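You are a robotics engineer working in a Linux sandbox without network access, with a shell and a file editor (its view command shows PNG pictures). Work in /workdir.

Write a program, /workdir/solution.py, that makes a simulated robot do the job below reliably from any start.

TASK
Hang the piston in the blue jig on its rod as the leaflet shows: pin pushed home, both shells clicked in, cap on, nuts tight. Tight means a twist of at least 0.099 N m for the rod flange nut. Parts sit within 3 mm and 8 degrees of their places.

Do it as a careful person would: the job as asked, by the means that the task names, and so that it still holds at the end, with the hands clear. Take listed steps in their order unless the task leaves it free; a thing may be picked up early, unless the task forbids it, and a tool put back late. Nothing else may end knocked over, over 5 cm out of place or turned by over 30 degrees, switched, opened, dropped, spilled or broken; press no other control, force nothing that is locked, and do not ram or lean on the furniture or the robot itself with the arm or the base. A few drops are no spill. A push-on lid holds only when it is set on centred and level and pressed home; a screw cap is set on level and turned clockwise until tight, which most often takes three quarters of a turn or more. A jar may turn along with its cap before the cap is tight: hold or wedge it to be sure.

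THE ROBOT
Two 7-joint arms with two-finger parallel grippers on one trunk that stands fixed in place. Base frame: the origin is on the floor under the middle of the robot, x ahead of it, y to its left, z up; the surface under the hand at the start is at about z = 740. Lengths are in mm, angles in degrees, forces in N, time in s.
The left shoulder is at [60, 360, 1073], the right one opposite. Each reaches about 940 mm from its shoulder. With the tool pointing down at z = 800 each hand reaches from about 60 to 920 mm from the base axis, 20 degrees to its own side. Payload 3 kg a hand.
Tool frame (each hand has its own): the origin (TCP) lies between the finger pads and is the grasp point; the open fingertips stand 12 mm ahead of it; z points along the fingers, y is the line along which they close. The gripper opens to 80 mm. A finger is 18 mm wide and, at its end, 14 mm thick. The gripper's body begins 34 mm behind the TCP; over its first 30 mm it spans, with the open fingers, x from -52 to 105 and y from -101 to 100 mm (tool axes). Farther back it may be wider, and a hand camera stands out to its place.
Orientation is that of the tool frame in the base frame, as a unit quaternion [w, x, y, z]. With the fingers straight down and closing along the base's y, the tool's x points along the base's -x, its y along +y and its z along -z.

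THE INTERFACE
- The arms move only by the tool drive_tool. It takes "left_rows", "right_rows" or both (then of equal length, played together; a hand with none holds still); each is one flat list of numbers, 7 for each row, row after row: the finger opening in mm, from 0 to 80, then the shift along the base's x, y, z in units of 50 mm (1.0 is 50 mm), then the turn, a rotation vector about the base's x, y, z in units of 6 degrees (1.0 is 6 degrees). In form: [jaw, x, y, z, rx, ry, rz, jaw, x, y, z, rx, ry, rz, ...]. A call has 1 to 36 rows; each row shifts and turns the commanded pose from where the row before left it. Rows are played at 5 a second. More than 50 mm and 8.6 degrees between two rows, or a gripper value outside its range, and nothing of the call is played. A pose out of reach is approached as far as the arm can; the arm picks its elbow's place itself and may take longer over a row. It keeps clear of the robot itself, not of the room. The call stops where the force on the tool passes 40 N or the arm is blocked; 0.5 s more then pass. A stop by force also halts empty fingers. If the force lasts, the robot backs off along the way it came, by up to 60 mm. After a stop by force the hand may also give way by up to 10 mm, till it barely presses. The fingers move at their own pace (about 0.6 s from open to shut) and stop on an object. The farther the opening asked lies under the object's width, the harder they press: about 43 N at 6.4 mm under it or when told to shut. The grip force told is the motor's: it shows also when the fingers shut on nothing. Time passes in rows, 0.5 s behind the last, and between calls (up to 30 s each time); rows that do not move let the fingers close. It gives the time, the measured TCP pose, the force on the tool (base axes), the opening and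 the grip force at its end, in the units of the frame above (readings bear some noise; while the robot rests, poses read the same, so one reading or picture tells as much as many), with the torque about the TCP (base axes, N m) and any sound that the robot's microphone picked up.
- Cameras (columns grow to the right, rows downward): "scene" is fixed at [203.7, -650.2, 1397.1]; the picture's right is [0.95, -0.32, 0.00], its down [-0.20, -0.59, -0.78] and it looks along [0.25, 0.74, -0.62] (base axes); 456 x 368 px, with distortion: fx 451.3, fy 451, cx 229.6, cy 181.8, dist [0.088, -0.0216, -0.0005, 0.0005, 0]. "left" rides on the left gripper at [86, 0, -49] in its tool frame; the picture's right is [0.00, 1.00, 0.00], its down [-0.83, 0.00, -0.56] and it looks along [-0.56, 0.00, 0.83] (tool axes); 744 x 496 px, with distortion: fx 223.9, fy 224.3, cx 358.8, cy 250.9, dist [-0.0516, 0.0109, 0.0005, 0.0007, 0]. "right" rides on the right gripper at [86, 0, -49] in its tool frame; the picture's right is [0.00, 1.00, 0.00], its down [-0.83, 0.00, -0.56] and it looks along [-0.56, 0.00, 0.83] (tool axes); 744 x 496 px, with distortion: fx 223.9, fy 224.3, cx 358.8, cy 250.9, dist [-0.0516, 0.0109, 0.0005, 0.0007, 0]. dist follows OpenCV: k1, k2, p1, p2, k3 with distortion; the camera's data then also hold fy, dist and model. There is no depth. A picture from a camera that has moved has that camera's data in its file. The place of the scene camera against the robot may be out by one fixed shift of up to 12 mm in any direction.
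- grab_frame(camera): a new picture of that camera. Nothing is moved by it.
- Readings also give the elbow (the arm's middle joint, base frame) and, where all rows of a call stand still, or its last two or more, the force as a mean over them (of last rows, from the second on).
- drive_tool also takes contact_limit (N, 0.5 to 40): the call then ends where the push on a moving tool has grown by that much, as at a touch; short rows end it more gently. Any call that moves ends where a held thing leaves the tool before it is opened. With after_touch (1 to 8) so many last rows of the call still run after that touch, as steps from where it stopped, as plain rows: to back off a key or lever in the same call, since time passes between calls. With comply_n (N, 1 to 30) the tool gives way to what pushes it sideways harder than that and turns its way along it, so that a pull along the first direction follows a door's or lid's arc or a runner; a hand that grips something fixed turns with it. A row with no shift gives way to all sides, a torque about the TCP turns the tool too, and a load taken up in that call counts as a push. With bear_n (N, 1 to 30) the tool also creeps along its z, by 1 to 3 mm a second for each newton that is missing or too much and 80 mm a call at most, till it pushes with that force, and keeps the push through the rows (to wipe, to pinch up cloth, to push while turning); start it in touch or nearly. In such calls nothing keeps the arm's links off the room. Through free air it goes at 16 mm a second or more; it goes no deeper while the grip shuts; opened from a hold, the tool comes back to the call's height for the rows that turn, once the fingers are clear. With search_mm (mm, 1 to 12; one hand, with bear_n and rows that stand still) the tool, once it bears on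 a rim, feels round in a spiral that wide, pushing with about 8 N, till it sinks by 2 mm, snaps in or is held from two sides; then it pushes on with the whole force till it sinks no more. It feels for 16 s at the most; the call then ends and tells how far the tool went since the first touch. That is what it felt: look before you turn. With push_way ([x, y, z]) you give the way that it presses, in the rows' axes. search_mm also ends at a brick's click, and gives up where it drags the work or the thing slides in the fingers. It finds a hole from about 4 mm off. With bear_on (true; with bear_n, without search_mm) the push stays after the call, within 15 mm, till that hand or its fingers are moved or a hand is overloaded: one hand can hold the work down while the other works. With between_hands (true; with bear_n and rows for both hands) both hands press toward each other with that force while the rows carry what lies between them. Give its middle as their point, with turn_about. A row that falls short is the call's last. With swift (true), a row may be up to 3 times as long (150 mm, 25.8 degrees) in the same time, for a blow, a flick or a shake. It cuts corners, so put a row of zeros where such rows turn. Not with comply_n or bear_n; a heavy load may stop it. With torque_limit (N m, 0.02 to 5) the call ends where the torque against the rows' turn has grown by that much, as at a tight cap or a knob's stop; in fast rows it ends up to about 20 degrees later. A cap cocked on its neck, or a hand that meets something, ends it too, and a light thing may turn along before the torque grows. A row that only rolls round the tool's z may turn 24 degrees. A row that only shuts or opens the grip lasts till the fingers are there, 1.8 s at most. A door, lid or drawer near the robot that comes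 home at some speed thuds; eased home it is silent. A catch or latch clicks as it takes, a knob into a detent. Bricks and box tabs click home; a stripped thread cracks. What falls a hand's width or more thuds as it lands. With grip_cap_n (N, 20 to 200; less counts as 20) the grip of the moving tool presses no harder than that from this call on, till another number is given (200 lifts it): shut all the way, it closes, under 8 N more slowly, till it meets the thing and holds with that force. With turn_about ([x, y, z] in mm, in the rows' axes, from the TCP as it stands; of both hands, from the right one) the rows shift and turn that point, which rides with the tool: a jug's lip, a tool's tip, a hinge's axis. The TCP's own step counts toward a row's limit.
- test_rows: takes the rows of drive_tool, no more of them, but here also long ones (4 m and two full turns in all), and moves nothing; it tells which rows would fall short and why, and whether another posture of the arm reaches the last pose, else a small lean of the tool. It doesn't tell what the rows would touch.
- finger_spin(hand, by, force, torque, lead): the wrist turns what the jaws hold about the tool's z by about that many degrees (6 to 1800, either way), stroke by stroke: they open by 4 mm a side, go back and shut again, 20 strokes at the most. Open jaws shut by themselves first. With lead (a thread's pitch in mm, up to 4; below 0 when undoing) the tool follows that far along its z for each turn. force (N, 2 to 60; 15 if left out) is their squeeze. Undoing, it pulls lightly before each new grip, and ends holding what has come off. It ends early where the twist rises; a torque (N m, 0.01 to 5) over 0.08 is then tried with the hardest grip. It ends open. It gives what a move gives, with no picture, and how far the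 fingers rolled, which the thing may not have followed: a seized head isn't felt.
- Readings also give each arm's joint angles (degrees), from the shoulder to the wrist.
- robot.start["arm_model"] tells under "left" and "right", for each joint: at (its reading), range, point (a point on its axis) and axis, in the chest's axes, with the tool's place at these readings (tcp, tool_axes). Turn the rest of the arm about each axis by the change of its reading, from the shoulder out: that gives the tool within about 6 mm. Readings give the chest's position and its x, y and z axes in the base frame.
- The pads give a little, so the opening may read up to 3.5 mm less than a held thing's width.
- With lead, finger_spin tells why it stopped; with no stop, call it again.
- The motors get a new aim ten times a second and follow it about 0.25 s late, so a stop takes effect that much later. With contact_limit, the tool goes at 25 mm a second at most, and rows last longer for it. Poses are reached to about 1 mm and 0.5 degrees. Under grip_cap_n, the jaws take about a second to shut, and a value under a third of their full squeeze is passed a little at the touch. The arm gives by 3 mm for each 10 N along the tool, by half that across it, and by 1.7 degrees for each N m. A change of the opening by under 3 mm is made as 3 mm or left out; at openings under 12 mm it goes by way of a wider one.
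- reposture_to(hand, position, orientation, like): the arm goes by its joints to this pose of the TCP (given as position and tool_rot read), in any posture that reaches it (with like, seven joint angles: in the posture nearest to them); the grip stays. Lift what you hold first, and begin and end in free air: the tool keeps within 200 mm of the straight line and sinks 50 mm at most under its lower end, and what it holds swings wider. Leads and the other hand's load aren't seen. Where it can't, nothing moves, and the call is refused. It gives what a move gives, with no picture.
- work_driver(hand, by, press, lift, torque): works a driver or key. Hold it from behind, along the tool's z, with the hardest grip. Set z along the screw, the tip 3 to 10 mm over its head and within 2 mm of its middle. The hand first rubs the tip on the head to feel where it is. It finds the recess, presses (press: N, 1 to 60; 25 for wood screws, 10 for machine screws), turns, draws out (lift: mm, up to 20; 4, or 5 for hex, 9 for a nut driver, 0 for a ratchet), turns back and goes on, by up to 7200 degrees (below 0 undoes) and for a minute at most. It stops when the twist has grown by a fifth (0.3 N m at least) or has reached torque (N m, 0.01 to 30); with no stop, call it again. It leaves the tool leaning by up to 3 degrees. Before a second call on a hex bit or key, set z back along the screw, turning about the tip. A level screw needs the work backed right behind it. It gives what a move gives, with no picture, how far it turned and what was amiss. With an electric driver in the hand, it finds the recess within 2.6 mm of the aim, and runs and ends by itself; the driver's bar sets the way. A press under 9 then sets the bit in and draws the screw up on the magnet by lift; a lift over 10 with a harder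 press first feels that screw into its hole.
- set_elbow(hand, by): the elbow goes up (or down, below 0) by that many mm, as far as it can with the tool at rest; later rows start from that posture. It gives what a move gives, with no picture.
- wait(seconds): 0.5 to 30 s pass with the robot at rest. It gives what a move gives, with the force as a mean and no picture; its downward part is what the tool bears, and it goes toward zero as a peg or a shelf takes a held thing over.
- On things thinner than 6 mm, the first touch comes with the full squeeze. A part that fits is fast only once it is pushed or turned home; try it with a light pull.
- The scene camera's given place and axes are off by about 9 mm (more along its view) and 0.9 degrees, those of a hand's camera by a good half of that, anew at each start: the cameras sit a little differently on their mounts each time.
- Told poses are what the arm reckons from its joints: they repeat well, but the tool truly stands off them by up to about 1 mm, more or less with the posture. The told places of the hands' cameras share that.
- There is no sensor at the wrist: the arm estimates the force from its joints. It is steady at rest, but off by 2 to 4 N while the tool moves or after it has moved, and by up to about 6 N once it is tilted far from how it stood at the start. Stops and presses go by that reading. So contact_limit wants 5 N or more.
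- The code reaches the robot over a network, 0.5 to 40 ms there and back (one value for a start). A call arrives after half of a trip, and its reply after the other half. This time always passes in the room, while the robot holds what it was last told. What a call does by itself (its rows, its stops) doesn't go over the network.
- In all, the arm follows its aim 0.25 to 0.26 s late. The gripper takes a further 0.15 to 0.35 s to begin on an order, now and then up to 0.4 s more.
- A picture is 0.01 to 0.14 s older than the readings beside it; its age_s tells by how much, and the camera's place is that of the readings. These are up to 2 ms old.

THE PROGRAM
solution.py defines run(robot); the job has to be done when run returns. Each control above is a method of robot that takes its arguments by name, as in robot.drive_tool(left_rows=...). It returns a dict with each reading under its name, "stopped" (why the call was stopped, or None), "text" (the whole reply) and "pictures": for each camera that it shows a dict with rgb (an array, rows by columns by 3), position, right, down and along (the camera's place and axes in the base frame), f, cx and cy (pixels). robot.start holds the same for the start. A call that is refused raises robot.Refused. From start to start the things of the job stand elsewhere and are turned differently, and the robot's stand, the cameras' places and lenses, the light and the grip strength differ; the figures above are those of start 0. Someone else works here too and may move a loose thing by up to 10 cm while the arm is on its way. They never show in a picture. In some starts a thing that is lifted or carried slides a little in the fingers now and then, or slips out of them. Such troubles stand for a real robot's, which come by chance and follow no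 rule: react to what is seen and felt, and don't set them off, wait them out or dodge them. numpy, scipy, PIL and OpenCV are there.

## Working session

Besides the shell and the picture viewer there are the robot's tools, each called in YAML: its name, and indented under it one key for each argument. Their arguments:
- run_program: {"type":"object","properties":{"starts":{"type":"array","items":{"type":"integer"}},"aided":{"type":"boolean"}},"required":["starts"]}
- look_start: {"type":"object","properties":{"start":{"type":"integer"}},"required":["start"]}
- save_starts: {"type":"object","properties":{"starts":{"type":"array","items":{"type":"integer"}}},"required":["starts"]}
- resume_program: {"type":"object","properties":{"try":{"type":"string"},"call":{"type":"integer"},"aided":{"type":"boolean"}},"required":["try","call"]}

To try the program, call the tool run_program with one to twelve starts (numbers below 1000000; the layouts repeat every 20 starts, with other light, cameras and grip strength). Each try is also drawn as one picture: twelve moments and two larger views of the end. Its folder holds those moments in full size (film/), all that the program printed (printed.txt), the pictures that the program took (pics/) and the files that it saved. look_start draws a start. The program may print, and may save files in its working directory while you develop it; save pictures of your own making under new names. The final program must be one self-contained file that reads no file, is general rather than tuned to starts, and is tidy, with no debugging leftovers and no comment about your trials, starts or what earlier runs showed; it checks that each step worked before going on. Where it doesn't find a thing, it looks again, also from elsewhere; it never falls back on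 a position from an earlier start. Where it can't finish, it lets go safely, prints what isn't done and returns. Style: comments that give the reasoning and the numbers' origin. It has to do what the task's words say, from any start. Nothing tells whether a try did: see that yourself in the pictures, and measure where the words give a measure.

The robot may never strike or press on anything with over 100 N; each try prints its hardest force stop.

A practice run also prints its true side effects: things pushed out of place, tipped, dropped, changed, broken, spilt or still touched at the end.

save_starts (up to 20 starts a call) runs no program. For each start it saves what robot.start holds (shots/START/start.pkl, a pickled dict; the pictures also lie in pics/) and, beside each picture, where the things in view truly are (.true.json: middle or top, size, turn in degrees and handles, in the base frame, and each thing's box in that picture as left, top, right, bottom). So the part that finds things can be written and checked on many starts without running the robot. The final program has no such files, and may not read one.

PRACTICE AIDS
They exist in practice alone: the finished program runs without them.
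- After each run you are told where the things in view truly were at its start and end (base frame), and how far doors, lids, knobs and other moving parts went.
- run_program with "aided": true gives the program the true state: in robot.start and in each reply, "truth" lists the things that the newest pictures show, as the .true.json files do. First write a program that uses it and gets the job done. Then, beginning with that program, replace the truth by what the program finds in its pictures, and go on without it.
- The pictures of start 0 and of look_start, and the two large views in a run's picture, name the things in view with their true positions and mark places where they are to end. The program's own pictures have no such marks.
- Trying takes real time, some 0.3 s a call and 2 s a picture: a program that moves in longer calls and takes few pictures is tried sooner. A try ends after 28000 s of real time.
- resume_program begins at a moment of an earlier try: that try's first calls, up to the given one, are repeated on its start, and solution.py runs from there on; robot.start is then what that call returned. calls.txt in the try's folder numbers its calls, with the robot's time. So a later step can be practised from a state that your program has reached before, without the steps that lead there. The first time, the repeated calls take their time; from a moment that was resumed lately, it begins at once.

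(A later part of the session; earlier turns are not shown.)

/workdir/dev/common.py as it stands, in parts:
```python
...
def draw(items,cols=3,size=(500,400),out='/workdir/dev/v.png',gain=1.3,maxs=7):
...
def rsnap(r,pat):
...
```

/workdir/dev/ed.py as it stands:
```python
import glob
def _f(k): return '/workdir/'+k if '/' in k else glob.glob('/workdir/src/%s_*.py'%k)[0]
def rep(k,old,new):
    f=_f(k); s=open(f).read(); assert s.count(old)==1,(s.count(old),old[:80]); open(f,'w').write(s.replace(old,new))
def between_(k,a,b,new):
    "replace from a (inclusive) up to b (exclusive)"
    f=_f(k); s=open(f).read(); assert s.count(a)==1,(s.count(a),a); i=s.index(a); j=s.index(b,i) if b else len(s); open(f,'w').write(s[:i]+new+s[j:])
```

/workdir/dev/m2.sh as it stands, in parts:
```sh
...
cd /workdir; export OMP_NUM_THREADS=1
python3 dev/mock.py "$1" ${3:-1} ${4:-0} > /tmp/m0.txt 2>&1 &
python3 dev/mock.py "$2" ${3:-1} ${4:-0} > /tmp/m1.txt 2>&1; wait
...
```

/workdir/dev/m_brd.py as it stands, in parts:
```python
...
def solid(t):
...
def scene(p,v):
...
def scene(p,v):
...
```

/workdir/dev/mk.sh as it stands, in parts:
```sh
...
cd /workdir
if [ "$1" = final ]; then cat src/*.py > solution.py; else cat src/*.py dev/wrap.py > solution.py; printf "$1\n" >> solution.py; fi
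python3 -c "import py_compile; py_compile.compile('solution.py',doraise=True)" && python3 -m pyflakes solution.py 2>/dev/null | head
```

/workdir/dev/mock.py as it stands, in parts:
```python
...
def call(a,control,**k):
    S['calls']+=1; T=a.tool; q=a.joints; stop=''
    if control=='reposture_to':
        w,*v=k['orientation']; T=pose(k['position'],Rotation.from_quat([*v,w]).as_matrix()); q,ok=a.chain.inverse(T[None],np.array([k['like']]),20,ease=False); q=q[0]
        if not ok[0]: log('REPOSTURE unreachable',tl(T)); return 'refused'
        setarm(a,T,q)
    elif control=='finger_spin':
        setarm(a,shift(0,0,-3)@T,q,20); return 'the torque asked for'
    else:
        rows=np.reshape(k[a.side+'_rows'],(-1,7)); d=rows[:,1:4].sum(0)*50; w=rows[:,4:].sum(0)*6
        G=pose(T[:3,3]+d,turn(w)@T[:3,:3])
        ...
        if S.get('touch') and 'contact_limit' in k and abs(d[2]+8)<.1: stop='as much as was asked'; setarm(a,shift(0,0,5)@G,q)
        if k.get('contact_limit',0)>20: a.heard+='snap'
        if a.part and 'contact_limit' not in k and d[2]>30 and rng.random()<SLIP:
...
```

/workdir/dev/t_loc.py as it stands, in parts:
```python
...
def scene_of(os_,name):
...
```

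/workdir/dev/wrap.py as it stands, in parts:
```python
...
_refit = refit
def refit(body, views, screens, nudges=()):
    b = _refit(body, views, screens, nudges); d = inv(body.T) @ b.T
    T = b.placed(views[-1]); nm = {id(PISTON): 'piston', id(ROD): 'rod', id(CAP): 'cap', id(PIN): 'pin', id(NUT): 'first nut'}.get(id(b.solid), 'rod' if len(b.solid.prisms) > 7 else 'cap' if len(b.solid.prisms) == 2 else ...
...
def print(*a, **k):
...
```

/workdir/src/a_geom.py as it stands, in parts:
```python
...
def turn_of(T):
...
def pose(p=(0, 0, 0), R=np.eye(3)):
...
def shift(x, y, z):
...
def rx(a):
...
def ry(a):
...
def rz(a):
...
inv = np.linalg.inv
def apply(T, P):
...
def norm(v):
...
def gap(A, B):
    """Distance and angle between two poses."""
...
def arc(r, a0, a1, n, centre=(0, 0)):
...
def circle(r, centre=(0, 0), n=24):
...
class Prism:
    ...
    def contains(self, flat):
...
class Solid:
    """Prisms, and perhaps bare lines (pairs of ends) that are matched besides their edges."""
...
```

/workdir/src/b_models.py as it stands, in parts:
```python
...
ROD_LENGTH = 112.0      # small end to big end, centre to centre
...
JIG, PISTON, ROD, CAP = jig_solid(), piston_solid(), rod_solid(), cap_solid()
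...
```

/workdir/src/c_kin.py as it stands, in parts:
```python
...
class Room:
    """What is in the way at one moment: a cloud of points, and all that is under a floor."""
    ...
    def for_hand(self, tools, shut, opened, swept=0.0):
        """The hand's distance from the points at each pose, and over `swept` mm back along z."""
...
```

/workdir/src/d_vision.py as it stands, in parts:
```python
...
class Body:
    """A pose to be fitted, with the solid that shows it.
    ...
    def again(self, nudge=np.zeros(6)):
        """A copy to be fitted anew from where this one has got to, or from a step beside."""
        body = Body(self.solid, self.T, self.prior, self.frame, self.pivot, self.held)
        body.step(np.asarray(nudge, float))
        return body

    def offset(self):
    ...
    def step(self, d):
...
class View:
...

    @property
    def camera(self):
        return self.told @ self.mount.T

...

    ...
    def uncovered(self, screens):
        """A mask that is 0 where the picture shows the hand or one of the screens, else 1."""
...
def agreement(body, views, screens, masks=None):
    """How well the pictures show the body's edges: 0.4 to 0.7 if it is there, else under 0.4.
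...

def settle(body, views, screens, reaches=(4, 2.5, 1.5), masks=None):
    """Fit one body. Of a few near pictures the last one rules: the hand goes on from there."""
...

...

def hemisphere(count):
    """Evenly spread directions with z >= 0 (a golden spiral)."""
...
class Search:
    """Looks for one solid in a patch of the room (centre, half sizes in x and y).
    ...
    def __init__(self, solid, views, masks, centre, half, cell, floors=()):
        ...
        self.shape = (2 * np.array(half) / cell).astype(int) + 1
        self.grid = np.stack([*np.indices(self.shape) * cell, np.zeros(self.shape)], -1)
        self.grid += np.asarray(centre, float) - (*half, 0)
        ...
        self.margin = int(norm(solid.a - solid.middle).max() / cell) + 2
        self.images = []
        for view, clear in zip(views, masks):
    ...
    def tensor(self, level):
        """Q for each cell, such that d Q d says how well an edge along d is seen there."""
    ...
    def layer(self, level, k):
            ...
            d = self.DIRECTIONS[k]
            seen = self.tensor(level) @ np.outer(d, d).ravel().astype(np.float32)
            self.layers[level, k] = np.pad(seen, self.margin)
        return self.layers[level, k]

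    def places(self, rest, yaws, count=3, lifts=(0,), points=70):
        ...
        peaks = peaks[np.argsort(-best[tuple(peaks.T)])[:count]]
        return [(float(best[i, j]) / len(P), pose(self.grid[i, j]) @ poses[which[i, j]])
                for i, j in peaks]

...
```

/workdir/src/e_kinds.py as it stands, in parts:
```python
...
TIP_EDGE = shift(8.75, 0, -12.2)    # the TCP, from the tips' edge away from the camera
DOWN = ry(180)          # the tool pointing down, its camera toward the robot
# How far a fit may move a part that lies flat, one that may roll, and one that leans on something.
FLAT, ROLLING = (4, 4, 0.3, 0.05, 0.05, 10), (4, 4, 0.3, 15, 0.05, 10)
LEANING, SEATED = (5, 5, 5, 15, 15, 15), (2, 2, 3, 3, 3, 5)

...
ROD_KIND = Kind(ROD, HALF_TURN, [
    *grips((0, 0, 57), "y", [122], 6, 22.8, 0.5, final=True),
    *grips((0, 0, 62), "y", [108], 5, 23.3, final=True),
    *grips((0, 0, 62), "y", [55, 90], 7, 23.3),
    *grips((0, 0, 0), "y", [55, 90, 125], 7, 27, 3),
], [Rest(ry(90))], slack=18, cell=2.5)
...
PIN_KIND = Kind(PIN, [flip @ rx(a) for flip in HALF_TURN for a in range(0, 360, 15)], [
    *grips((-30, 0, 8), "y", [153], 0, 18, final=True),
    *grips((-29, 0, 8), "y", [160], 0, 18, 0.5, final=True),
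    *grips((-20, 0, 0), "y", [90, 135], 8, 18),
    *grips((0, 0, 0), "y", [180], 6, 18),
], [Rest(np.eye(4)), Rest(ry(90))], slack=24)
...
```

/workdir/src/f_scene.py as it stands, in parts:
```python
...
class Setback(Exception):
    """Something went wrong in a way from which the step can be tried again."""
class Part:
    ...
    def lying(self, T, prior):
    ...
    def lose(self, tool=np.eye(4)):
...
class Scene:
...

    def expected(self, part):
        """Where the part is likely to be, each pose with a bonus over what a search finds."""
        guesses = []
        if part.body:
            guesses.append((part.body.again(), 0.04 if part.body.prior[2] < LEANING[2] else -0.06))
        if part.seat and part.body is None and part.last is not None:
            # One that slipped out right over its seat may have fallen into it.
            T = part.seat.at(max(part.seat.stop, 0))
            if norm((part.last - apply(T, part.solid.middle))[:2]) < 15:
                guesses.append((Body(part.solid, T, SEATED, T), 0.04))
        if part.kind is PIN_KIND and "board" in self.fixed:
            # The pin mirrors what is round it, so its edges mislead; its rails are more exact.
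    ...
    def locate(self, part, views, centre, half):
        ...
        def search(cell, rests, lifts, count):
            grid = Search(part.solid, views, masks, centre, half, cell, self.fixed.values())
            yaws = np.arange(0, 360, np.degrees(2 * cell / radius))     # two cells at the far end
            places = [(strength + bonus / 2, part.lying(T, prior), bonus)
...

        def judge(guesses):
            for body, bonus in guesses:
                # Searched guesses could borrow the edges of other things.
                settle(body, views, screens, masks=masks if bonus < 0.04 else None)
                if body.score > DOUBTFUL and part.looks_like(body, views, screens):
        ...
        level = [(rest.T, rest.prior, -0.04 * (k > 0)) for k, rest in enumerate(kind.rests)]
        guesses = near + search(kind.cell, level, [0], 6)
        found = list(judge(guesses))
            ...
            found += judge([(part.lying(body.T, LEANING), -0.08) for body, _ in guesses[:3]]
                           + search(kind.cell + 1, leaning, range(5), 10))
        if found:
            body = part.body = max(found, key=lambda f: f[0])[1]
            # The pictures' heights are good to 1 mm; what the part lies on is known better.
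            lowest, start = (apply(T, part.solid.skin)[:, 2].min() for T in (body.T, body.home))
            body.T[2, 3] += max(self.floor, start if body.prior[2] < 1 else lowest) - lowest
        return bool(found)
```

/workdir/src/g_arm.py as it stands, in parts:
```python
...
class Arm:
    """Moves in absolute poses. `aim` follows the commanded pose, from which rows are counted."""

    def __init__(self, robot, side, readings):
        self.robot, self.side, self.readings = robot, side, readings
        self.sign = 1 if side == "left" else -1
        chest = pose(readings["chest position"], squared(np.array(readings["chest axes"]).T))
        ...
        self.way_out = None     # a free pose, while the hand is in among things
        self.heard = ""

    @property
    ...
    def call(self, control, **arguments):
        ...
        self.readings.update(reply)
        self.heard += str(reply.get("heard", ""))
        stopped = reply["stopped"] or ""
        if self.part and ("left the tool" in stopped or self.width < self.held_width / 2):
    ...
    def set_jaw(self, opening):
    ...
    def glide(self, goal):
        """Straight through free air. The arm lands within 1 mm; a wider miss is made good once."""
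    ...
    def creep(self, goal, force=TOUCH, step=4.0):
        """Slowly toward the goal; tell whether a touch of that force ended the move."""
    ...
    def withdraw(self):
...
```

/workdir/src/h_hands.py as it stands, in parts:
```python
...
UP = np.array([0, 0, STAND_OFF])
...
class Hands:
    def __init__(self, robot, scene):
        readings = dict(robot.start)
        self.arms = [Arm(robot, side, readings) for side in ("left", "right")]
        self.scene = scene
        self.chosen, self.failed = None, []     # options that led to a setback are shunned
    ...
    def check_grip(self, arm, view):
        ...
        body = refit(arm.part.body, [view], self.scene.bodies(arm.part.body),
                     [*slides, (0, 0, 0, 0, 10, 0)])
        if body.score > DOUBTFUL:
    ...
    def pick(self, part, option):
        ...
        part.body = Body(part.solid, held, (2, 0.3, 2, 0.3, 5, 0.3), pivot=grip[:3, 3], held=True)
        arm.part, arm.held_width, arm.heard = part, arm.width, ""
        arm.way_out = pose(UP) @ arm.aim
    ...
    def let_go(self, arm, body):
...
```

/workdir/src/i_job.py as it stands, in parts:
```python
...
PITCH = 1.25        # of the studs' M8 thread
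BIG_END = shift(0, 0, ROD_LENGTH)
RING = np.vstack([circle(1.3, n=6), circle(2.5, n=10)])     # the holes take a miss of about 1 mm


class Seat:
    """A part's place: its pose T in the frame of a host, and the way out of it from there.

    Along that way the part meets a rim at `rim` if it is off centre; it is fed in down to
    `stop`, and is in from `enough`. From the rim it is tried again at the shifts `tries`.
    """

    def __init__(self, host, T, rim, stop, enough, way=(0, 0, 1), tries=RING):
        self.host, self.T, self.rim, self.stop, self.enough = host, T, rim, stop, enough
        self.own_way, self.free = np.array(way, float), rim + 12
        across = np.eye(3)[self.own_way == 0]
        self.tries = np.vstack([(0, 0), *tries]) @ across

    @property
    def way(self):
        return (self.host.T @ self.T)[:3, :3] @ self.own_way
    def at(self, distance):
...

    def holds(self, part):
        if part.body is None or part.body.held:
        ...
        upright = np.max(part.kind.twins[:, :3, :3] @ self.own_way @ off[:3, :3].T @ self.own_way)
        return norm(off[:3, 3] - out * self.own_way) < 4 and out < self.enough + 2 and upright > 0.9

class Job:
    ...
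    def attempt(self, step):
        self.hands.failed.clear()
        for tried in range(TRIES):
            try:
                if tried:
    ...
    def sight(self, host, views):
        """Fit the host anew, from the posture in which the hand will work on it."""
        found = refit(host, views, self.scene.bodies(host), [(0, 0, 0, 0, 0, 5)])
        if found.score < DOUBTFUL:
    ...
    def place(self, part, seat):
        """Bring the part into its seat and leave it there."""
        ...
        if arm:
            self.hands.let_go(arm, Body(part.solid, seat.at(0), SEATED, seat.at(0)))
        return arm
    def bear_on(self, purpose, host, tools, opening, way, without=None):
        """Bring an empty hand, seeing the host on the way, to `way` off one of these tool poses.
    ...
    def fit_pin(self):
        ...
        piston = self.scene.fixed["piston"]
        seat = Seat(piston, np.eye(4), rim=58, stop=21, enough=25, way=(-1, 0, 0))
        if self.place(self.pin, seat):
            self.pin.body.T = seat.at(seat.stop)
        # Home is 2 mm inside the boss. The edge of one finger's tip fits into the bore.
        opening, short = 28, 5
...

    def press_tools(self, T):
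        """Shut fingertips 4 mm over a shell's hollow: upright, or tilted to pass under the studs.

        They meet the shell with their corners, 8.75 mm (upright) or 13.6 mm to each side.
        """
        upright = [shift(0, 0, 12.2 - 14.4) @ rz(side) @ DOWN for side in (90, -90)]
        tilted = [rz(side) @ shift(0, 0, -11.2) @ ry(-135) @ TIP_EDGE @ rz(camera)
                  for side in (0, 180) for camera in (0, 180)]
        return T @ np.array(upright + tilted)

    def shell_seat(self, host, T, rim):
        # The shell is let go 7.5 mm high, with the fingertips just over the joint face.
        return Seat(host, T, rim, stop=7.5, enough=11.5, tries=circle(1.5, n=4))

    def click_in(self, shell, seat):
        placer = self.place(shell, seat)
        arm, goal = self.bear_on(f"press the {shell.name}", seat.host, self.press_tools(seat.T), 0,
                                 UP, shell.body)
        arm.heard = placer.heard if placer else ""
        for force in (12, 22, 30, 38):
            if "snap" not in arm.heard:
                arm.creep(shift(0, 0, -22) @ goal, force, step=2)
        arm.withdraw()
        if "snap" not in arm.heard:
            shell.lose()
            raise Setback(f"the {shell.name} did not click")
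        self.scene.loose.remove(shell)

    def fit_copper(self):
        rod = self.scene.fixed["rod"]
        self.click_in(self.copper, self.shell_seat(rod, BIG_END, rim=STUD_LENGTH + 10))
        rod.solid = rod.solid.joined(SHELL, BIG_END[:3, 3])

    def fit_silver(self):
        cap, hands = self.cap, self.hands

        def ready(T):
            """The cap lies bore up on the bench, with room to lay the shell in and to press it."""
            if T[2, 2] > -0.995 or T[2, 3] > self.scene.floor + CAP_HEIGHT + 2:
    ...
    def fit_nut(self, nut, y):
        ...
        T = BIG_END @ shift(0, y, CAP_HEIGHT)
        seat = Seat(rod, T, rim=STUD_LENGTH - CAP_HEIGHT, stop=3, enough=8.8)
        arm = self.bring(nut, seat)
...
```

View /workdir/dev/v.png

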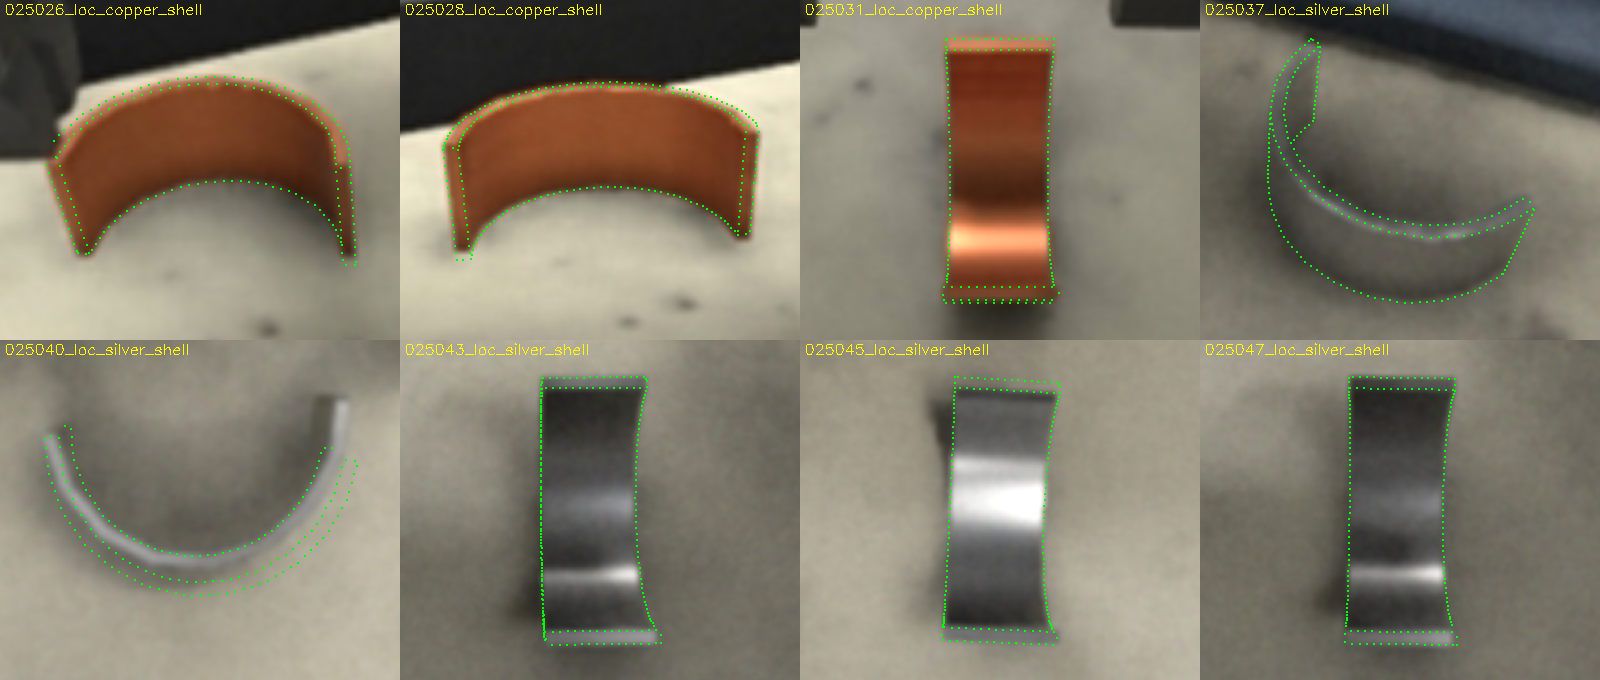

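```bash
cd /workdir; cat > /tmp/e.py <<'EOF'
exec(open('/workdir/dev/ed.py').read())
rep('d','''        body.step(np.asarray(nudge, float))
        return body''','''        body.step(np.asarray(nudge, float))
        body.home = body.T
        return body''')
between_('d','def refit(','def hemisphere','''def refit(body, views, screens, nudges=(), masks=None):
    """Fit the body anew. Starts that are nudged off it, either way, win only if clearly better."""
    same = settle(body.again(), views, screens, masks)
    others = [settle(body.again(sign * np.array(nudge)), views, screens, masks, (6, 4, 2.5, 1.5))
              for nudge in nudges for sign in (1, -1)]
    return max([same, *others], key=lambda b: b.score + 0.03 * (b is same))


''')
rep('d',"def settle(body, views, screens, reaches=(4, 2.5, 1.5), masks=None):","def settle(body, views, screens, masks=None, reaches=(4, 2.5, 1.5)):")
rep('e',"(4, 4, 0.3, 15, 0.05, 10)","(4, 4, 0.3, 3, 0.05, 10)")
rep('e','''LEANING, SEATED =''','''# A fit can catch on the wrong edge; it is then freed by one of these steps along the bench.
NUDGES = [(3, 0, 0, 0, 0, 0), (0, 3, 0, 0, 0, 0), (0, 0, 0, 0, 0, 6), (0, 0, 0, 0, 0, 15)]
LEANING, SEATED =''')
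between_('f','    def expected(self, part):',"        if part.kind is PIN_KIND and",'''    def expected(self, part):
        """Where the part is likely to be, each pose with a bonus over what a search finds."""
        guesses = []
        if part.body:
            guesses.append((part.body.again(), 0.04 if part.body.prior[2] < LEANING[2] else -0.06))
        elif part.seat and part.last is not None:
            # One that was lost right over its seat may have fallen into it.
            guesses += [(body, 0.04) for body in part.seat.landings(part)
                        if norm((part.last - apply(body.T, part.solid.middle))[:2]) < 20]
''')
between_('f','            yaws = np.arange(0, 360, np.deg','        def judge','''            yaws = np.arange(0, 180, np.degrees(2 * cell / radius))     # two cells at the far end
            # Most parts look much the same when turned by half, so both ways get their chance.
            places = [(strength + bonus / 2, part.lying(T, prior), bonus)
                      for (rest, prior, bonus), way in product(rests, (0, 180))
                      for strength, T in grid.places(rest, yaws + way, 3, lifts)]
            return [place[1:] for place in sorted(places, key=lambda p: -p[0])[:count]]

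''')
rep('f',"masks=masks if bonus < 0.04 else None","masks if bonus < 0.04 else None")
rep('f',"search(kind.cell, level, [0], 6)","search(kind.cell, level, [0], 8)")
rep('f',"range(5), 10))","range(5), 12))")
between_('f',"            body = part.body = max(found","            # The pictures' heights","""            body = max(found, key=lambda f: f[0])[1]
            start = apply(body.home, part.solid.skin)[:, 2].min()
            if body.prior[5] >= FLAT[5]:
                body = refit(body, views, screens, NUDGES, masks)
""")
between_('f',"            lowest, start = (apply","        return bool(found)","""            lowest = apply(body.T, part.solid.skin)[:, 2].min()
            body.T[2, 3] += max(self.floor, start if body.prior[2] < 1 else lowest) - lowest
            part.body = body
""")
rep('dev/wrap.py',"def refit(body, views, screens, nudges=()):\n    b = _refit(body, views, screens, nudges); d","def refit(body, views, screens, nudges=(), masks=None):\n    b = _refit(body, views, screens, nudges, masks)\n    if masks: return b\n    d")
EOF
python3 /tmp/e.py; python3 dev/t_loc.py '02[12345]*'
```

```text
022_start1 015_loc_rod tilt 90 | err [-0.2 -0.4 -0. ] up [-1.  0. -0.] sc 0.68  | old [-0.1 -0.5  0.7] [-1.  0. -0.] 3s
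022_start1 018_loc_rod tilt 90 | err [ 0.5 -0.3 -0. ] up [-1.  0. -0.] sc 0.67  | old [ 0.1 -0.4  0.2] [-1.  0.  0.] 2s
022_start1 021_loc_rod tilt 90 | err [ 0.4  0.6 -0. ] up [-1.  0. -0.] sc 0.69  | old [0.1 0.4 0.3] [-1.  0. -0.] 2s
022_start1 024_loc_rod tilt 90 | err [ 0.3 -0.5 -0. ] up [-1.  0. -0.] sc 0.68  | old [ 0.3 -0.5  0.8] [-1.  0. -0.] 3s
022_start2 015_loc_rod tilt 90 | NONE | old [2.1 0.8 0.5] [-1. -0.  0.] 6s
022_start2 018_loc_rod tilt 90 | err [-0.7  1.4 -0. ] up [-1. -0. -0.] sc 0.70  | old [-0.8  0.7  0.3] [-1.  0. -0.] 3s
022_start2 020_loc_rod tilt 90 | err [-0.4  0.2 -0. ] up [-1. -0.  0.] sc 0.66  | old [-0.4 -0.   0.6] [-1.  0. -0.] 2s
022_start2 023_loc_rod tilt 90 | err [ 1.3 -0.2 -0. ] up [-1. -0. -0.] sc 0.69  | old [ 1.  -0.1  0.6] [-1. -0. -0.] 2s
023_start1 015_loc_rod tilt 90 | err [-0.3 -0.5 -0. ] up [-1. -0. -0.] sc 0.63  | old [-0.  -0.7 -0.2] [-1. -0. -0.] 2s
023_start1 017_loc_rod tilt 90 | err [ 1.8 -0.5  0. ] up [-1. -0.  0.] sc 0.64  | old [ 0.7 -0.4 -1. ] [-1. -0.  0.] 3s
023_start1 020_loc_rod tilt 90 | err [ 0.6  0.7 -0. ] up [-1.  0.  0.] sc 0.69  | old [ 0.7 -0.3 -0.5] [-1.  0.  0.] 3s
023_start1 022_loc_rod tilt 90 | err [ 0.1 -0.6 -0. ] up [-1.  0. -0.] sc 0.67  | old [ 0.1 -0.6  0.5] [-1.  0. -0.] 2s
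023_start1 025_loc_rod tilt 90 | NONE | old [ 0.8  0.  -0.4] [-1.  0.  0.] 6s
023_start1 030_loc_rod tilt 90 | err [-0.3  0.2 -0.7] up [-1.    0.01 -0.01] sc 0.66 LEAN | old [-0.1  0.1  0.3] [-1.    0.01 -0.01] 7s
023_start1 032_loc_rod tilt 90 | err [ 0.6  0.6 -0. ] up [-1. -0.  0.] sc 0.58 LEAN | old [0.7 0.6 0.8] [-1. -0.  0.] 8s
023_start2 015_loc_rod tilt 90 | err [3.2 0.4 0. ] up [-1. -0.  0.] sc 0.64  | old [2.9 0.4 0.3] [-1. -0.  0.] 3s
023_start2 018_loc_rod tilt 90 | err [-0.9  1.2 -0. ] up [-1. -0. -0.] sc 0.70  | old [-0.6  0.4  0.7] [-1.  0. -0.] 3s
023_start2 020_loc_rod tilt 90 | NONE | old [ 1.4 -0.9  0.6] [-1.  0.  0.] 6s
023_start2 023_loc_rod tilt 90 | err [-0.5  2.  -0. ] up [-1. -0. -0.] sc 0.71  | old [-0.1  0.4  0.4] [-1.  0. -0.] 3s
023_start2 025_loc_rod tilt 90 | err [-0.3 -0.1 -0. ] up [-1. -0. -0.] sc 0.65  | old [-0.2 -0.1  0.9] [-1. -0. -0.] 2s
023_start2 027_loc_rod tilt 90 | NONE | old [ 1.4 -1.1  0.3] [-1. -0.  0.] 6s
023_start2 029_loc_rod tilt 90 | err [-0.3  0.1 -0. ] up [-1. -0. -0.] sc 0.64  | old [-0.3 -0.   0.9] [-1. -0.  0.] 2s
023_start2 031_loc_rod tilt 90 | err [ 1.6 -1.4  0. ] up [-1. -0.  0.] sc 0.66  | old [ 1.7 -1.1  0.4] [-1. -0.  0.] 3s
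023_start2 033_loc_rod tilt 90 | err [ 0.2 -1.8 -0.3] up [-1.    0.01  0.01] sc 0.63 LEAN | old [ 0.2 -1.1 -0.1] [-1.  0.  0.] 11s
023_start2 035_loc_rod tilt 90 | err [-0.2 -0.7 -0. ] up [-1. -0. -0.] sc 0.69  | old [-0.1 -0.7  0.9] [-1.  0.  0.] 2s
023_start2 037_loc_rod tilt 90 | NONE | old [ 1.6 -1.3  0. ] [-1.  0.  0.] 6s
023_start2 039_loc_rod tilt 90 | err [ 0.   0.4 -0. ] up [-1. -0. -0.] sc 0.70  | old [-0.1  0.4  1.2] [-1.  0.  0.] 3s
023_start2 041_loc_rod tilt 90 | err [-0.2  1.4 -0.1] up [-1. -0. -0.] sc 0.68  | old [-0.2  1.   0.1] [-1. -0.  0.] 3s
023_start2 043_loc_rod tilt 90 | err [ 0.2  0.9 -0. ] up [-1. -0. -0.] sc 0.70  | old [-0.3  0.5  0.6] [-1.  0.  0.] 3s
023_start2 045_loc_rod tilt 90 | err [ 0.2  1.7 -0.1] up [-1. -0. -0.] sc 0.67  | old [ 0.1  0.3 -0.3] [-1.  0. -0.] 3s
023_start2 047_loc_rod tilt 90 | err [ 0.3  1.  -0. ] up [-1. -0. -0.] sc 0.71  | old [0.2 0.8 1.4] [-1.  0. -0.] 3s
023_start2 049_loc_rod tilt 90 | NONE | old [ 0.8 -0.3  0.5] [-1.  0. -0.] 6s
023_start2 051_loc_rod tilt 90 | err [ 0.3 -1.8 -0.3] up [-1.    0.    0.01] sc 0.64 LEAN | old [ 0.1 -1.2 -0. ] [-1.  0.  0.] 8s
023_start2 053_loc_rod tilt 90 | err [ 0.2 -0.5 -0. ] up [-1. -0. -0.] sc 0.69  | old [ 0.  -0.2  0.6] [-1.  0.  0.] 2s
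025_start14 015_loc_rod tilt 90 | NONE | old [ 2.1 -0.  -0. ] [-1.  0.  0.] 6s
025_start14 020_loc_pin tilt 90 | err [-2.4 -1.   0.6] up [-0.  0.  1.] sc 0.48  | old [-1.2 -0.8  0.6] [-0.  0.  1.] 1s
025_start14 026_loc_copper_shell tilt 90 | err [-1.6 -0.6 -0. ] up [-1.  0. -0.] sc 0.44  | old [-1.9 -0.6  0. ] [-1.  0. -0.] 5s
025_start14 028_loc_copper_shell tilt 90 | err [ 1.1 -0.6 -0. ] up [-1. -0. -0.] sc 0.78  | old [-0.9  0.1 -0. ] [-1.  0. -0.] 1s
025_start14 031_loc_copper_shell tilt 11 | err [ 0.1  1.1 -0. ] up [0.   0.19 0.98] sc 0.72  | old [0.5 0.3 0.1] [0.   0.17 0.99] 1s
025_start14 037_loc_silver_shell tilt 90 | err [ 1.4  1.2 -0. ] up [-1.  0.  0.] sc 0.50  | old [1.6 0.9 0. ] [-1.  0. -0.] 1s
025_start14 040_loc_silver_shell tilt 90 | err [ 1.7 -1.2 -0. ] up [-1.  0. -0.] sc 0.55  | old [ 1.9 -0.2  0. ] [-1.  0.  0.] 1s
025_start14 043_loc_silver_shell tilt 11 | err [-0.2 -1.   0.2] up [0.   0.14 0.99] sc 0.64  | old [-0.5 -3.2 -4.3] [ 0.05 -0.59  0.81] 1s
025_start14 045_loc_silver_shell tilt 11 | err [ 0.8  1.1 -0.1] up [-0.    0.22  0.97] sc 0.68  | old [ 2.7  5.2 -0.4] [-0.    0.33  0.94] 1s
025_start14 047_loc_silver_shell tilt 11 | err [ 0.  -1.   0.2] up [0.   0.13 0.99] sc 0.59  | old [1.8 1.6 0.2] [0.   0.11 0.99] 1s
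025_start14 054_loc_cap tilt 0 | err [ 0.4  1.  -0. ] up [ 0. -0. -1.] sc 0.47  | old [ 0.   0.4 -0. ] [-0.  0. -1.] 2s
025_start14 061_loc_silver_shell tilt 22 | NONE | old  5s
```

```bash
cd /workdir; cat > /tmp/t.py <<'EOF'
__name__='x'
exec(open('/workdir/dev/t_loc.py').read())
items=[]
for r,tag in (('025_start14','015_loc_rod'),('023_start2','020_loc_rod'),('023_start1','025_loc_rod')):
    vs,bs,os_=rsnap(r,tag); sc,part=scene_of(os_,'rod'); b=bs[0]
    masks=[v.uncovered(os_) for v in vs]
    c=apply(b.T,ROD.middle); c[2]=740
    g=Search(ROD,vs,masks,c,(25,25),2.5,sc.fixed.values())
    pl=g.places(ROD_KIND.rests[0].T,np.arange(0,360,3.4),3)
    print(r,[(round(s,2),np.round(gap(T,b.T),0).tolist()) for s,T in pl],agreement(b,vs,os_),agreement(b,vs,os_,masks),[m.mean() for m in masks])
    for v,m in zip(vs,masks): v.rgb=v.rgb*(0.4+0.6*m[...,None]); items.append((v,[b,Body(ROD,pl[0][1])],r,os_))
draw(items,cols=3,size=(450,380))
EOF
python3 /tmp/t.py
```

```text
025_start14 [(0.05, [102.0, 106.0]), (0.04, [117.0, 154.0]), (0.04, [113.0, 130.0])] 0.5822979976425067 0.5822979976425067 [np.float32(0.76398283), np.float32(0.76593935)]
023_start2 [(0.04, [1.0, 1.0]), (0.04, [104.0, 111.0]), (0.04, [20.0, 4.0])] 0.6335946555555845 0.6296483014211778 [np.float32(0.9052094), np.float32(0.8996461)]
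023_start1 [(0.04, [99.0, 106.0]), (0.03, [5.0, 3.0]), (0.03, [125.0, 113.0])] 0.5736471650760308 0.5736471650760309 [np.float32(0.7343913), np.float32(0.7717601)]
```

View /workdir/dev/v.png

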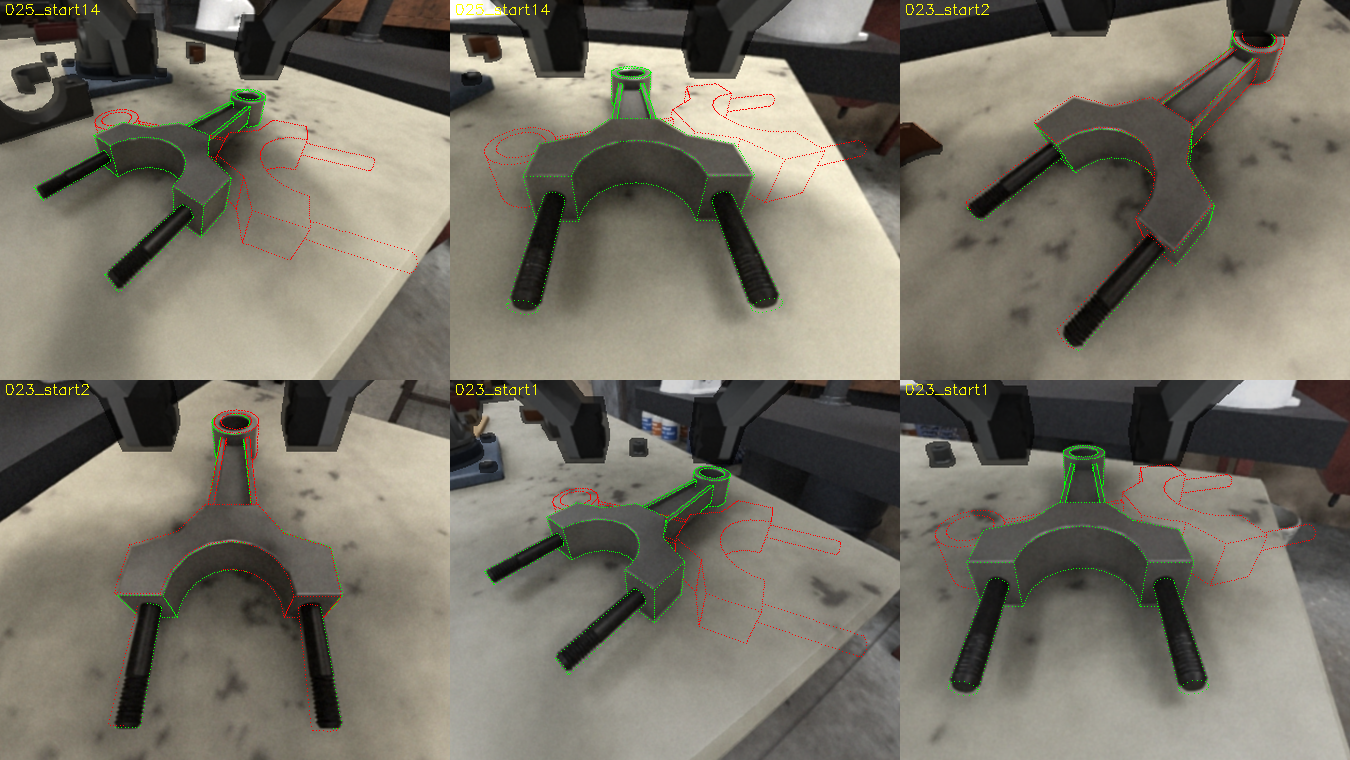

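```bash
cd /workdir; cat > /tmp/e.py <<'EOF'
exec(open('/workdir/dev/ed.py').read())
between_('d',"        self.grid = np.stack([*np.indices(self.shape)","        self.images = []","""        # The solid's middle lies in the patch; its edges may stand out of it by this many cells.
        self.margin = int(norm(solid.a - solid.middle).max() / cell) + 2
        size = self.shape + 2 * self.margin
        self.grid = np.stack([*(np.indices(size) - self.margin) * cell, np.zeros(size)], -1)
        self.grid += np.asarray(centre, float) - (*half, 0)
        cells = self.grid.reshape(-1, 3)
        for body, prism in ((b, p) for b in floors for p in b.solid.prisms if p.floor):
            cells[prism.contains(apply(inv(body.T), cells)[:, :2]), 2] = centre[2] + prism.hi
""")
rep('d',"""            seen = self.tensor(level) @ np.outer(d, d).ravel().astype(np.float32)
            self.layers[level, k] = np.pad(seen, self.margin)
""","""            self.layers[level, k] = self.tensor(level) @ np.outer(d, d).ravel().astype(np.float32)
""")
rep('d',"""        return [(float(best[i, j]) / len(P), pose(self.grid[i, j]) @ poses[which[i, j]])
                for i, j in peaks]""","""        patch = self.grid[self.margin:, self.margin:]
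        return [(float(best[i, j]) / len(P), pose(patch[i, j]) @ poses[which[i, j]])
                for i, j in peaks]""")
EOF
python3 /tmp/e.py; python3 /tmp/t.py; python3 dev/t_loc.py '025*'; sed -n 1,60p dev/t_parts.py
```

```text
025_start14 [(0.17, [5.0, 2.0]), (0.1, [6.0, 21.0]), (0.09, [10.0, 29.0])] 0.5822979976425067 0.5822979976425067 [np.float32(0.76398283), np.float32(0.76593935)]
023_start2 [(0.21, [1.0, 1.0]), (0.08, [5.0, 26.0]), (0.07, [9.0, 21.0])] 0.6335946555555845 0.6296483014211778 [np.float32(0.9052094), np.float32(0.8996461)]
023_start1 [(0.19, [1.0, 0.0]), (0.1, [4.0, 20.0]), (0.09, [39.0, 17.0])] 0.5736471650760308 0.5736471650760309 [np.float32(0.7343913), np.float32(0.7717601)]
025_start14 015_loc_rod tilt 90 | err [3.3 0.3 0. ] up [-1. -0.  0.] sc 0.67  | old [ 2.1 -0.  -0. ] [-1.  0.  0.] 3s
025_start14 020_loc_pin tilt 90 | err [-2.4 -1.   0.6] up [-0.  0.  1.] sc 0.48  | old [-1.2 -0.8  0.6] [-0.  0.  1.] 1s
025_start14 026_loc_copper_shell tilt 90 | err [-1.6 -0.6 -0. ] up [-1.  0. -0.] sc 0.44  | old [-1.9 -0.6  0. ] [-1.  0. -0.] 5s
025_start14 028_loc_copper_shell tilt 90 | err [ 1.1 -0.6 -0. ] up [-1. -0. -0.] sc 0.78  | old [-0.9  0.1 -0. ] [-1.  0. -0.] 1s
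025_start14 031_loc_copper_shell tilt 11 | err [ 0.1  1.1 -0. ] up [0.   0.19 0.98] sc 0.72  | old [0.5 0.3 0.1] [0.   0.17 0.99] 1s
025_start14 037_loc_silver_shell tilt 90 | err [ 1.4  1.2 -0. ] up [-1.  0.  0.] sc 0.50  | old [1.6 0.9 0. ] [-1.  0. -0.] 1s
025_start14 040_loc_silver_shell tilt 90 | err [ 1.7 -1.2 -0. ] up [-1.  0. -0.] sc 0.55  | old [ 1.9 -0.2  0. ] [-1.  0.  0.] 1s
025_start14 043_loc_silver_shell tilt 11 | err [-0.2 -1.   0.2] up [0.   0.14 0.99] sc 0.64  | old [-0.5 -3.2 -4.3] [ 0.05 -0.59  0.81] 1s
025_start14 045_loc_silver_shell tilt 11 | err [ 0.8  1.1 -0.1] up [-0.    0.22  0.97] sc 0.68  | old [ 2.7  5.2 -0.4] [-0.    0.33  0.94] 1s
025_start14 047_loc_silver_shell tilt 11 | err [ 0.  -1.   0.2] up [0.   0.13 0.99] sc 0.59  | old [1.8 1.6 0.2] [0.   0.11 0.99] 1s
025_start14 054_loc_cap tilt 0 | err [ 0.4  1.  -0. ] up [-0.  0. -1.] sc 0.47  | old [ 0.   0.4 -0. ] [-0.  0. -1.] 2s
025_start14 061_loc_silver_shell tilt 22 | NONE | old  5s
from common import *
cal=pickle.load(open('dev/cal1.pkl','rb'))
def grounded(solid,R): return shift(0,0,-apply(R,solid.skin)[:,2].min())@R
LEVEL=[4,4,.4,.3,.3,10]
def colour(b,views,scr):
    out=[]
    P=np.c_[np.zeros(18),np.vstack([arc(SADDLE,-160,-20,9),arc(LINING,-160,-20,9)])]
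    for v in views:
        W=apply(b.T,P); k=v.shows(W,[b,v.hand,*scr])
        if k.any():
            c=v.sample(v.project(W[k]))[0]; out+=list((c[:,0]-c[:,2])/(c.sum(1)+20))
    return np.median(out) if out else 0
for s in map(int,sys.argv[1:]):
    d=f'runs/006_start{s}'; M={h:newmount() for h in('left','right')}
    for h in M: M[h].T=cal[s,h][0]
    J=cal[s,'left'][1].copy(); J[2,3]=740
    V=[loadview(d,h[0]+str(i),M) for i in range(5) for h in M]
    scr=[Body(JIG,J),Body(PISTON,J@shift(0,0,43))]
    TR=truth(s); t=time.time(); print('START',s)
    def rep(name,bs,tn,extra=''):
        tt=np.array([t['centre'] for t in TR if t['name'].endswith(tn)]+[[0,0,0]])
        def err(b):
            W=apply(b.T,b.solid.skin); c=apply(b.T,(b.solid.skin.min(0)+b.solid.skin.max(0))/2); return norm(tt[:,:2]-c[:2]).min()
        print('  %-7s'%name,' '.join('[%.2f>%.2f e%.0f%s]'%(b.s0,b.score,err(b),getattr(b,'x','')) for b in bs),'%.1fs'%(time.time()-t))
    def find(ev,solid,rest,yaws,count,prior=LEVEL,reaches=(4,2.5,1.5),**k):
        out=[]
        for sc,T in ev.search(solid,rest,yaws,count,**k):
            b=fit([Body(solid,T,prior,pivot=solid.a.mean(0))],V,reaches,screens=scr); b.s0=sc; out.append(b)
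        return sorted(out,key=lambda b:-b.score)
    ev=Evidence([loadview(d,'first',M)]+V,J[:3,3]+(180,0,0),(150,200),4.0,scr)
    bs=find(ev,LEAFLET,np.eye(4),range(-30,31,2),3,reaches=(5,3,2)); rep('leaflet',bs,'leaflet'); scr.append(bs[0]); print('        ',(inv(J)@bs[0].T)[:2,3],turn_of(bs[0].T)[2])
    ev=Evidence(V,J[:3,3]+(-20,-100,0),(260,440),2.5,scr)
    bs=find(ev,TRAY,np.eye(4),range(0,180,4),3); rep('tray',bs,'tray'); scr.append(bs[0])
    bs=find(ev,BOARD,np.eye(4),range(0,360,3),3,points=90); rep('board',bs,'board'); board=bs[0]
    bs=find(ev,ROD,grounded(ROD,ry(90)),range(0,360,3),3,points=90); rep('rod',bs,'connecting rod'); scr.append(bs[0])
    ev=Evidence(V,J[:3,3]+(-20,-50,0),(260,360),1.5,scr)
    bs=find(ev,CAP,grounded(CAP,rx(180)),range(0,180,4),3); rep('cap',bs,'rod cap'); cap=bs[0]
    bs=find(ev,PIN,shift(0,0,17),range(0,180,5),3); rep('pin',bs,'wrist pin'); pin=bs[0]
    scr+=[cap,pin]
    ev=Evidence(V,J[:3,3]+(-20,-50,0),(260,360),1.5,scr)
    bs=find(ev,SHELL,grounded(SHELL,ry(90)),range(0,360,8),5)
    for b in bs: b.x=' c%.2f'%colour(b,V,scr)
    rep('shell',bs,'shell')
    bs=find(ev,NUT,np.eye(4),(0,20,40),5); rep('nut',bs,'nut')
```

```bash
cd /workdir; cat > /tmp/t.py <<'EOF'
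exec(open('/workdir/dev/common.py').read())
studs=Solid(*ROD.prisms[-2:],grain=0.7)
room=Room(0,[Body(studs,shift(0,0,-112))])
for lean in (-135,-128,-120):
  for dx in (0,2,4,-2,-4):
    T=shift(dx,0,0)@ry(lean)@TIP_EDGE
    print(lean,dx,T[:3,3].round(1),[room.for_hand(np.array([T@rz(c)]),o,o)[0].round(1) for o in (0,19) for c in (0,180)])
EOF
python3 /tmp/t.py
```

```text
-135 0 [ 2.4  0.  14.8] [np.float64(3.2), np.float64(3.2), np.float64(0.0), np.float64(0.0)]
-135 2 [ 4.4  0.  14.8] [np.float64(4.8), np.float64(4.8), np.float64(0.0), np.float64(0.0)]
-135 4 [ 6.4  0.  14.8] [np.float64(6.0), np.float64(6.0), np.float64(0.2), np.float64(0.2)]
-135 -2 [ 0.4  0.  14.8] [np.float64(1.6), np.float64(1.6), np.float64(0.0), np.float64(0.0)]
-135 -4 [-1.6  0.  14.8] [np.float64(0.6), np.float64(0.6), np.float64(0.0), np.float64(0.0)]
-128 0 [ 4.2  0.  14.4] [np.float64(5.7), np.float64(5.7), np.float64(0.0), np.float64(0.0)]
-128 2 [ 6.2  0.  14.4] [np.float64(6.6), np.float64(6.6), np.float64(1.3), np.float64(1.3)]
-128 4 [ 8.2  0.  14.4] [np.float64(7.7), np.float64(7.7), np.float64(2.3), np.float64(2.3)]
-128 -2 [ 2.2  0.  14.4] [np.float64(4.8), np.float64(4.8), np.float64(0.0), np.float64(0.0)]
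-128 -4 [ 0.2  0.  14.4] [np.float64(3.1), np.float64(3.1), np.float64(0.0), np.float64(0.0)]
-120 0 [ 6.2  0.  13.7] [np.float64(7.4), np.float64(7.4), np.float64(2.3), np.float64(2.3)]
-120 2 [ 8.2  0.  13.7] [np.float64(8.7), np.float64(8.7), np.float64(2.3), np.float64(2.3)]
-120 4 [10.2  0.  13.7] [np.float64(10.2), np.float64(10.2), np.float64(2.3), np.float64(2.3)]
-120 -2 [ 4.2  0.  13.7] [np.float64(6.3), np.float64(6.3), np.float64(0.8), np.float64(0.8)]
-120 -4 [ 2.2  0.  13.7] [np.float64(5.6), np.float64(5.6), np.float64(0.0), np.float64(0.0)]
```

```bash
cd /workdir; cat > /tmp/e.py <<'EOF'
exec(open('/workdir/dev/ed.py').read())
rep('g','''    def __init__(self, robot, side, readings):
        self.robot, self.side, self.readings = robot, side, readings
''','''    def __init__(self, robot, side, readings, sounds):
        self.robot, self.side, self.readings, self.sounds = robot, side, readings, sounds
''')
rep('g','''        self.heard = ""
''','')
rep('g','''        self.heard += str(reply.get("heard", ""))
''','''        self.sounds.append(str(reply.get("heard", "")))
''')
rep('h','''        readings = dict(robot.start)
        self.arms = [Arm(robot, side, readings) for side in ("left", "right")]
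''','''        readings, self.sounds = dict(robot.start), []
        self.arms = [Arm(robot, side, readings, self.sounds) for side in ("left", "right")]
''')
rep('h','''        arm.part, arm.held_width, arm.heard = part, arm.width, ""''','''        arm.part, arm.held_width = part, arm.width''')
rep('h',"[*slides, (0, 0, 0, 0, 10, 0)]","[*slides, (0, 0, 0, 0, 10, 0), (0, 0, 0, 0, 20, 0)]")
between_('i','''    Along that way the part meets''','''    @property
    def way''','''    Along that way the part meets a rim at `rim` if it is off centre; it is fed in down to
    `stop`, and is in from `enough`. From the rim it is tried again at the shifts `tries`. Once
    it is let go it lies in one of the poses `lies` (from its place), most likely the first.
    """

    def __init__(self, host, T, rim, stop, enough, way=(0, 0, 1), tries=RING, lies=(np.eye(4),)):
        self.host, self.T, self.rim, self.stop, self.enough = host, T, rim, stop, enough
        self.own_way, self.free, self.lies = np.array(way, float), rim + 12, lies
        across = np.eye(3)[self.own_way == 0]
        self.tries = np.vstack([(0, 0), *tries]) @ across

''')
rep('i','''    def holds(self, part):''','''    def landings(self, part):
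        return [Body(part.solid, self.at(0) @ T, SEATED, self.at(0)) for T in self.lies]

    def holds(self, part):''')
rep('i',"upright > 0.9","upright > 0.6")
rep('i',"self.hands.let_go(arm, Body(part.solid, seat.at(0), SEATED, seat.at(0)))","self.hands.let_go(arm, seat.landings(part)[0])")
rep('i','''        seat = Seat(piston, np.eye(4), rim=58, stop=21, enough=25, way=(-1, 0, 0))
        if self.place(self.pin, seat):
            self.pin.body.T = seat.at(seat.stop)
''','''        seat = Seat(piston, np.eye(4), rim=58, stop=21, enough=25, way=(-1, 0, 0),
                    lies=[shift(-out, 0, 0) for out in (21, 28, 35, 42)])
        self.place(self.pin, seat)
''')
rep('i','''        self.hands.failed.clear()
        for tried''','''        self.hands.failed.clear()
        self.hands.sounds.clear()
        for tried''')
rep('i',"[(0, 0, 0, 0, 0, 5)])","NUDGES[:3])")
between_('i','    def press_tools(self, T):','    def fit_copper','''    def press_tools(self, T):
        """Shut fingertips in a shell's hollow: upright, or tilted to pass under the studs."""
        tools = [DOWN @ shift(0, 0, -12.2)] + [
            shift(2, 0, 0) @ ry(-130) @ TIP_EDGE @ rz(camera) for camera in (0, 180)]
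        return np.array([T @ shift(0, 0, -HOLLOW) @ rz(side) @ tool
                         for side in (0, 180) for tool in tools])

    def shell_seat(self, host, T, rim):
        # The shell is let go 7.5 mm high, with the fingertips just over the joint face.
        return Seat(host, T, rim, stop=7.5, enough=11.5, tries=circle(1.5, n=4),
                    lies=[shift(0, 0, 1) @ rx(roll) for roll in (0, 20, -20, 40, -40)])

    def click_in(self, shell, seat):
        def clicked():
            return any("snap" in sound for sound in self.hands.sounds)

        if not clicked():
            self.place(shell, seat)
        if not clicked():
            arm, goal = self.bear_on(f"press the {shell.name}", seat.host,
                                     self.press_tools(seat.T), 0, UP, shell.body)
            # A shell that lies rolled in its seat cannot click. So the fingertips, spread to
            # cover both its ends, first press these down flush with the joint face.
            arm.set_jaw(19)
            for force in (10, 18):
                arm.creep(shift(0, 0, HOLLOW - 1) @ goal, force, step=2.5)
            arm.glide(shift(0, 0, HOLLOW + 4) @ goal)
            arm.set_jaw(0)
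            for force in (12, 22, 30, 38):
                if not clicked():
                    arm.creep(shift(0, 0, -22) @ goal, force, step=2)
            arm.withdraw()
        if not clicked():
            shell.lose()
            raise Setback(f"the {shell.name} did not click")
        self.scene.loose.remove(shell)

''')
rep('i','''BIG_END = shift(0, 0, ROD_LENGTH)
''','''BIG_END = shift(0, 0, ROD_LENGTH)
HOLLOW = 11.2       # this deep in a shell, the corners of shut fingertips are 4 mm over it
''')
rep('i',"stop=3, enough=8.8)","stop=3, enough=8.8,\n                    lies=[shift(0, 0, z) for z in (7, 3.5, 0)])")
rep('dev/mock.py',"a.heard+='snap'","a.sounds.append('snap')")
EOF
python3 /tmp/e.py; cat > /tmp/t.py <<'EOF'
exec(open('/workdir/dev/common.py').read())
items=[]
slides = [(x, 0, z, 0, 0, 0) for r in (3.5, 7) for x, z in arc(r, 0, 135, 4)]
for f in sorted(glob.glob('runs/025_start14/s*held.pkl')):
    tag=f.split('/')[-1][1:-4]; vs,bs,os_=rsnap('025_start14',tag); os_=[o for o in os_ if not o.held]
    t=time.time(); b=refit(bs[1],vs,os_,[*slides,(0,0,0,0,10,0),(0,0,0,0,20,0)])
    print(tag,'%.2f'%b.score,'old %.2f'%agreement(bs[0],vs,os_),(apply(b.T,b.pivot)-apply(bs[1].T,b.pivot)).round(1),turn_of(b.T@inv(bs[1].T)).round(1),'%.1fs'%(time.time()-t))
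    items.append((vs[0],[b],tag,os_))
draw(items,cols=4,size=(400,340))
EOF
python3 /tmp/t.py
```

```text
017_refit_rod_held 0.66 old 0.66 [ 1.7 -0.  -0.1] [ 0.1 -0.4 -0.1] 2.0s
022_refit_pin_held 0.55 old 0.51 [-0.2 -0.1 -1. ] [ 0.1 -1.3  0.1] 0.7s
029_refit_copper_shell_held 0.78 old 0.78 [-1.8  0.1  0.7] [ 0.3  0.6 -0.2] 0.9s
033_refit_copper_shell_held 0.67 old 0.67 [-0.6  0.4  0.5] [-0.  -1.5 -0.4] 0.7s
038_refit_silver_shell_held 0.68 old 0.67 [-0.6  0.5  0.2] [ 0.1  1.9 -0. ] 1.0s
041_refit_silver_shell_held 0.58 old 0.58 [0.2 0.1 2.8] [-0.  -2.1 -0. ] 0.8s
049_refit_silver_shell_held 0.41 old 0.41 [-5.2 -0.2 -3.9] [0.1 0.9 0. ] 0.8s
```

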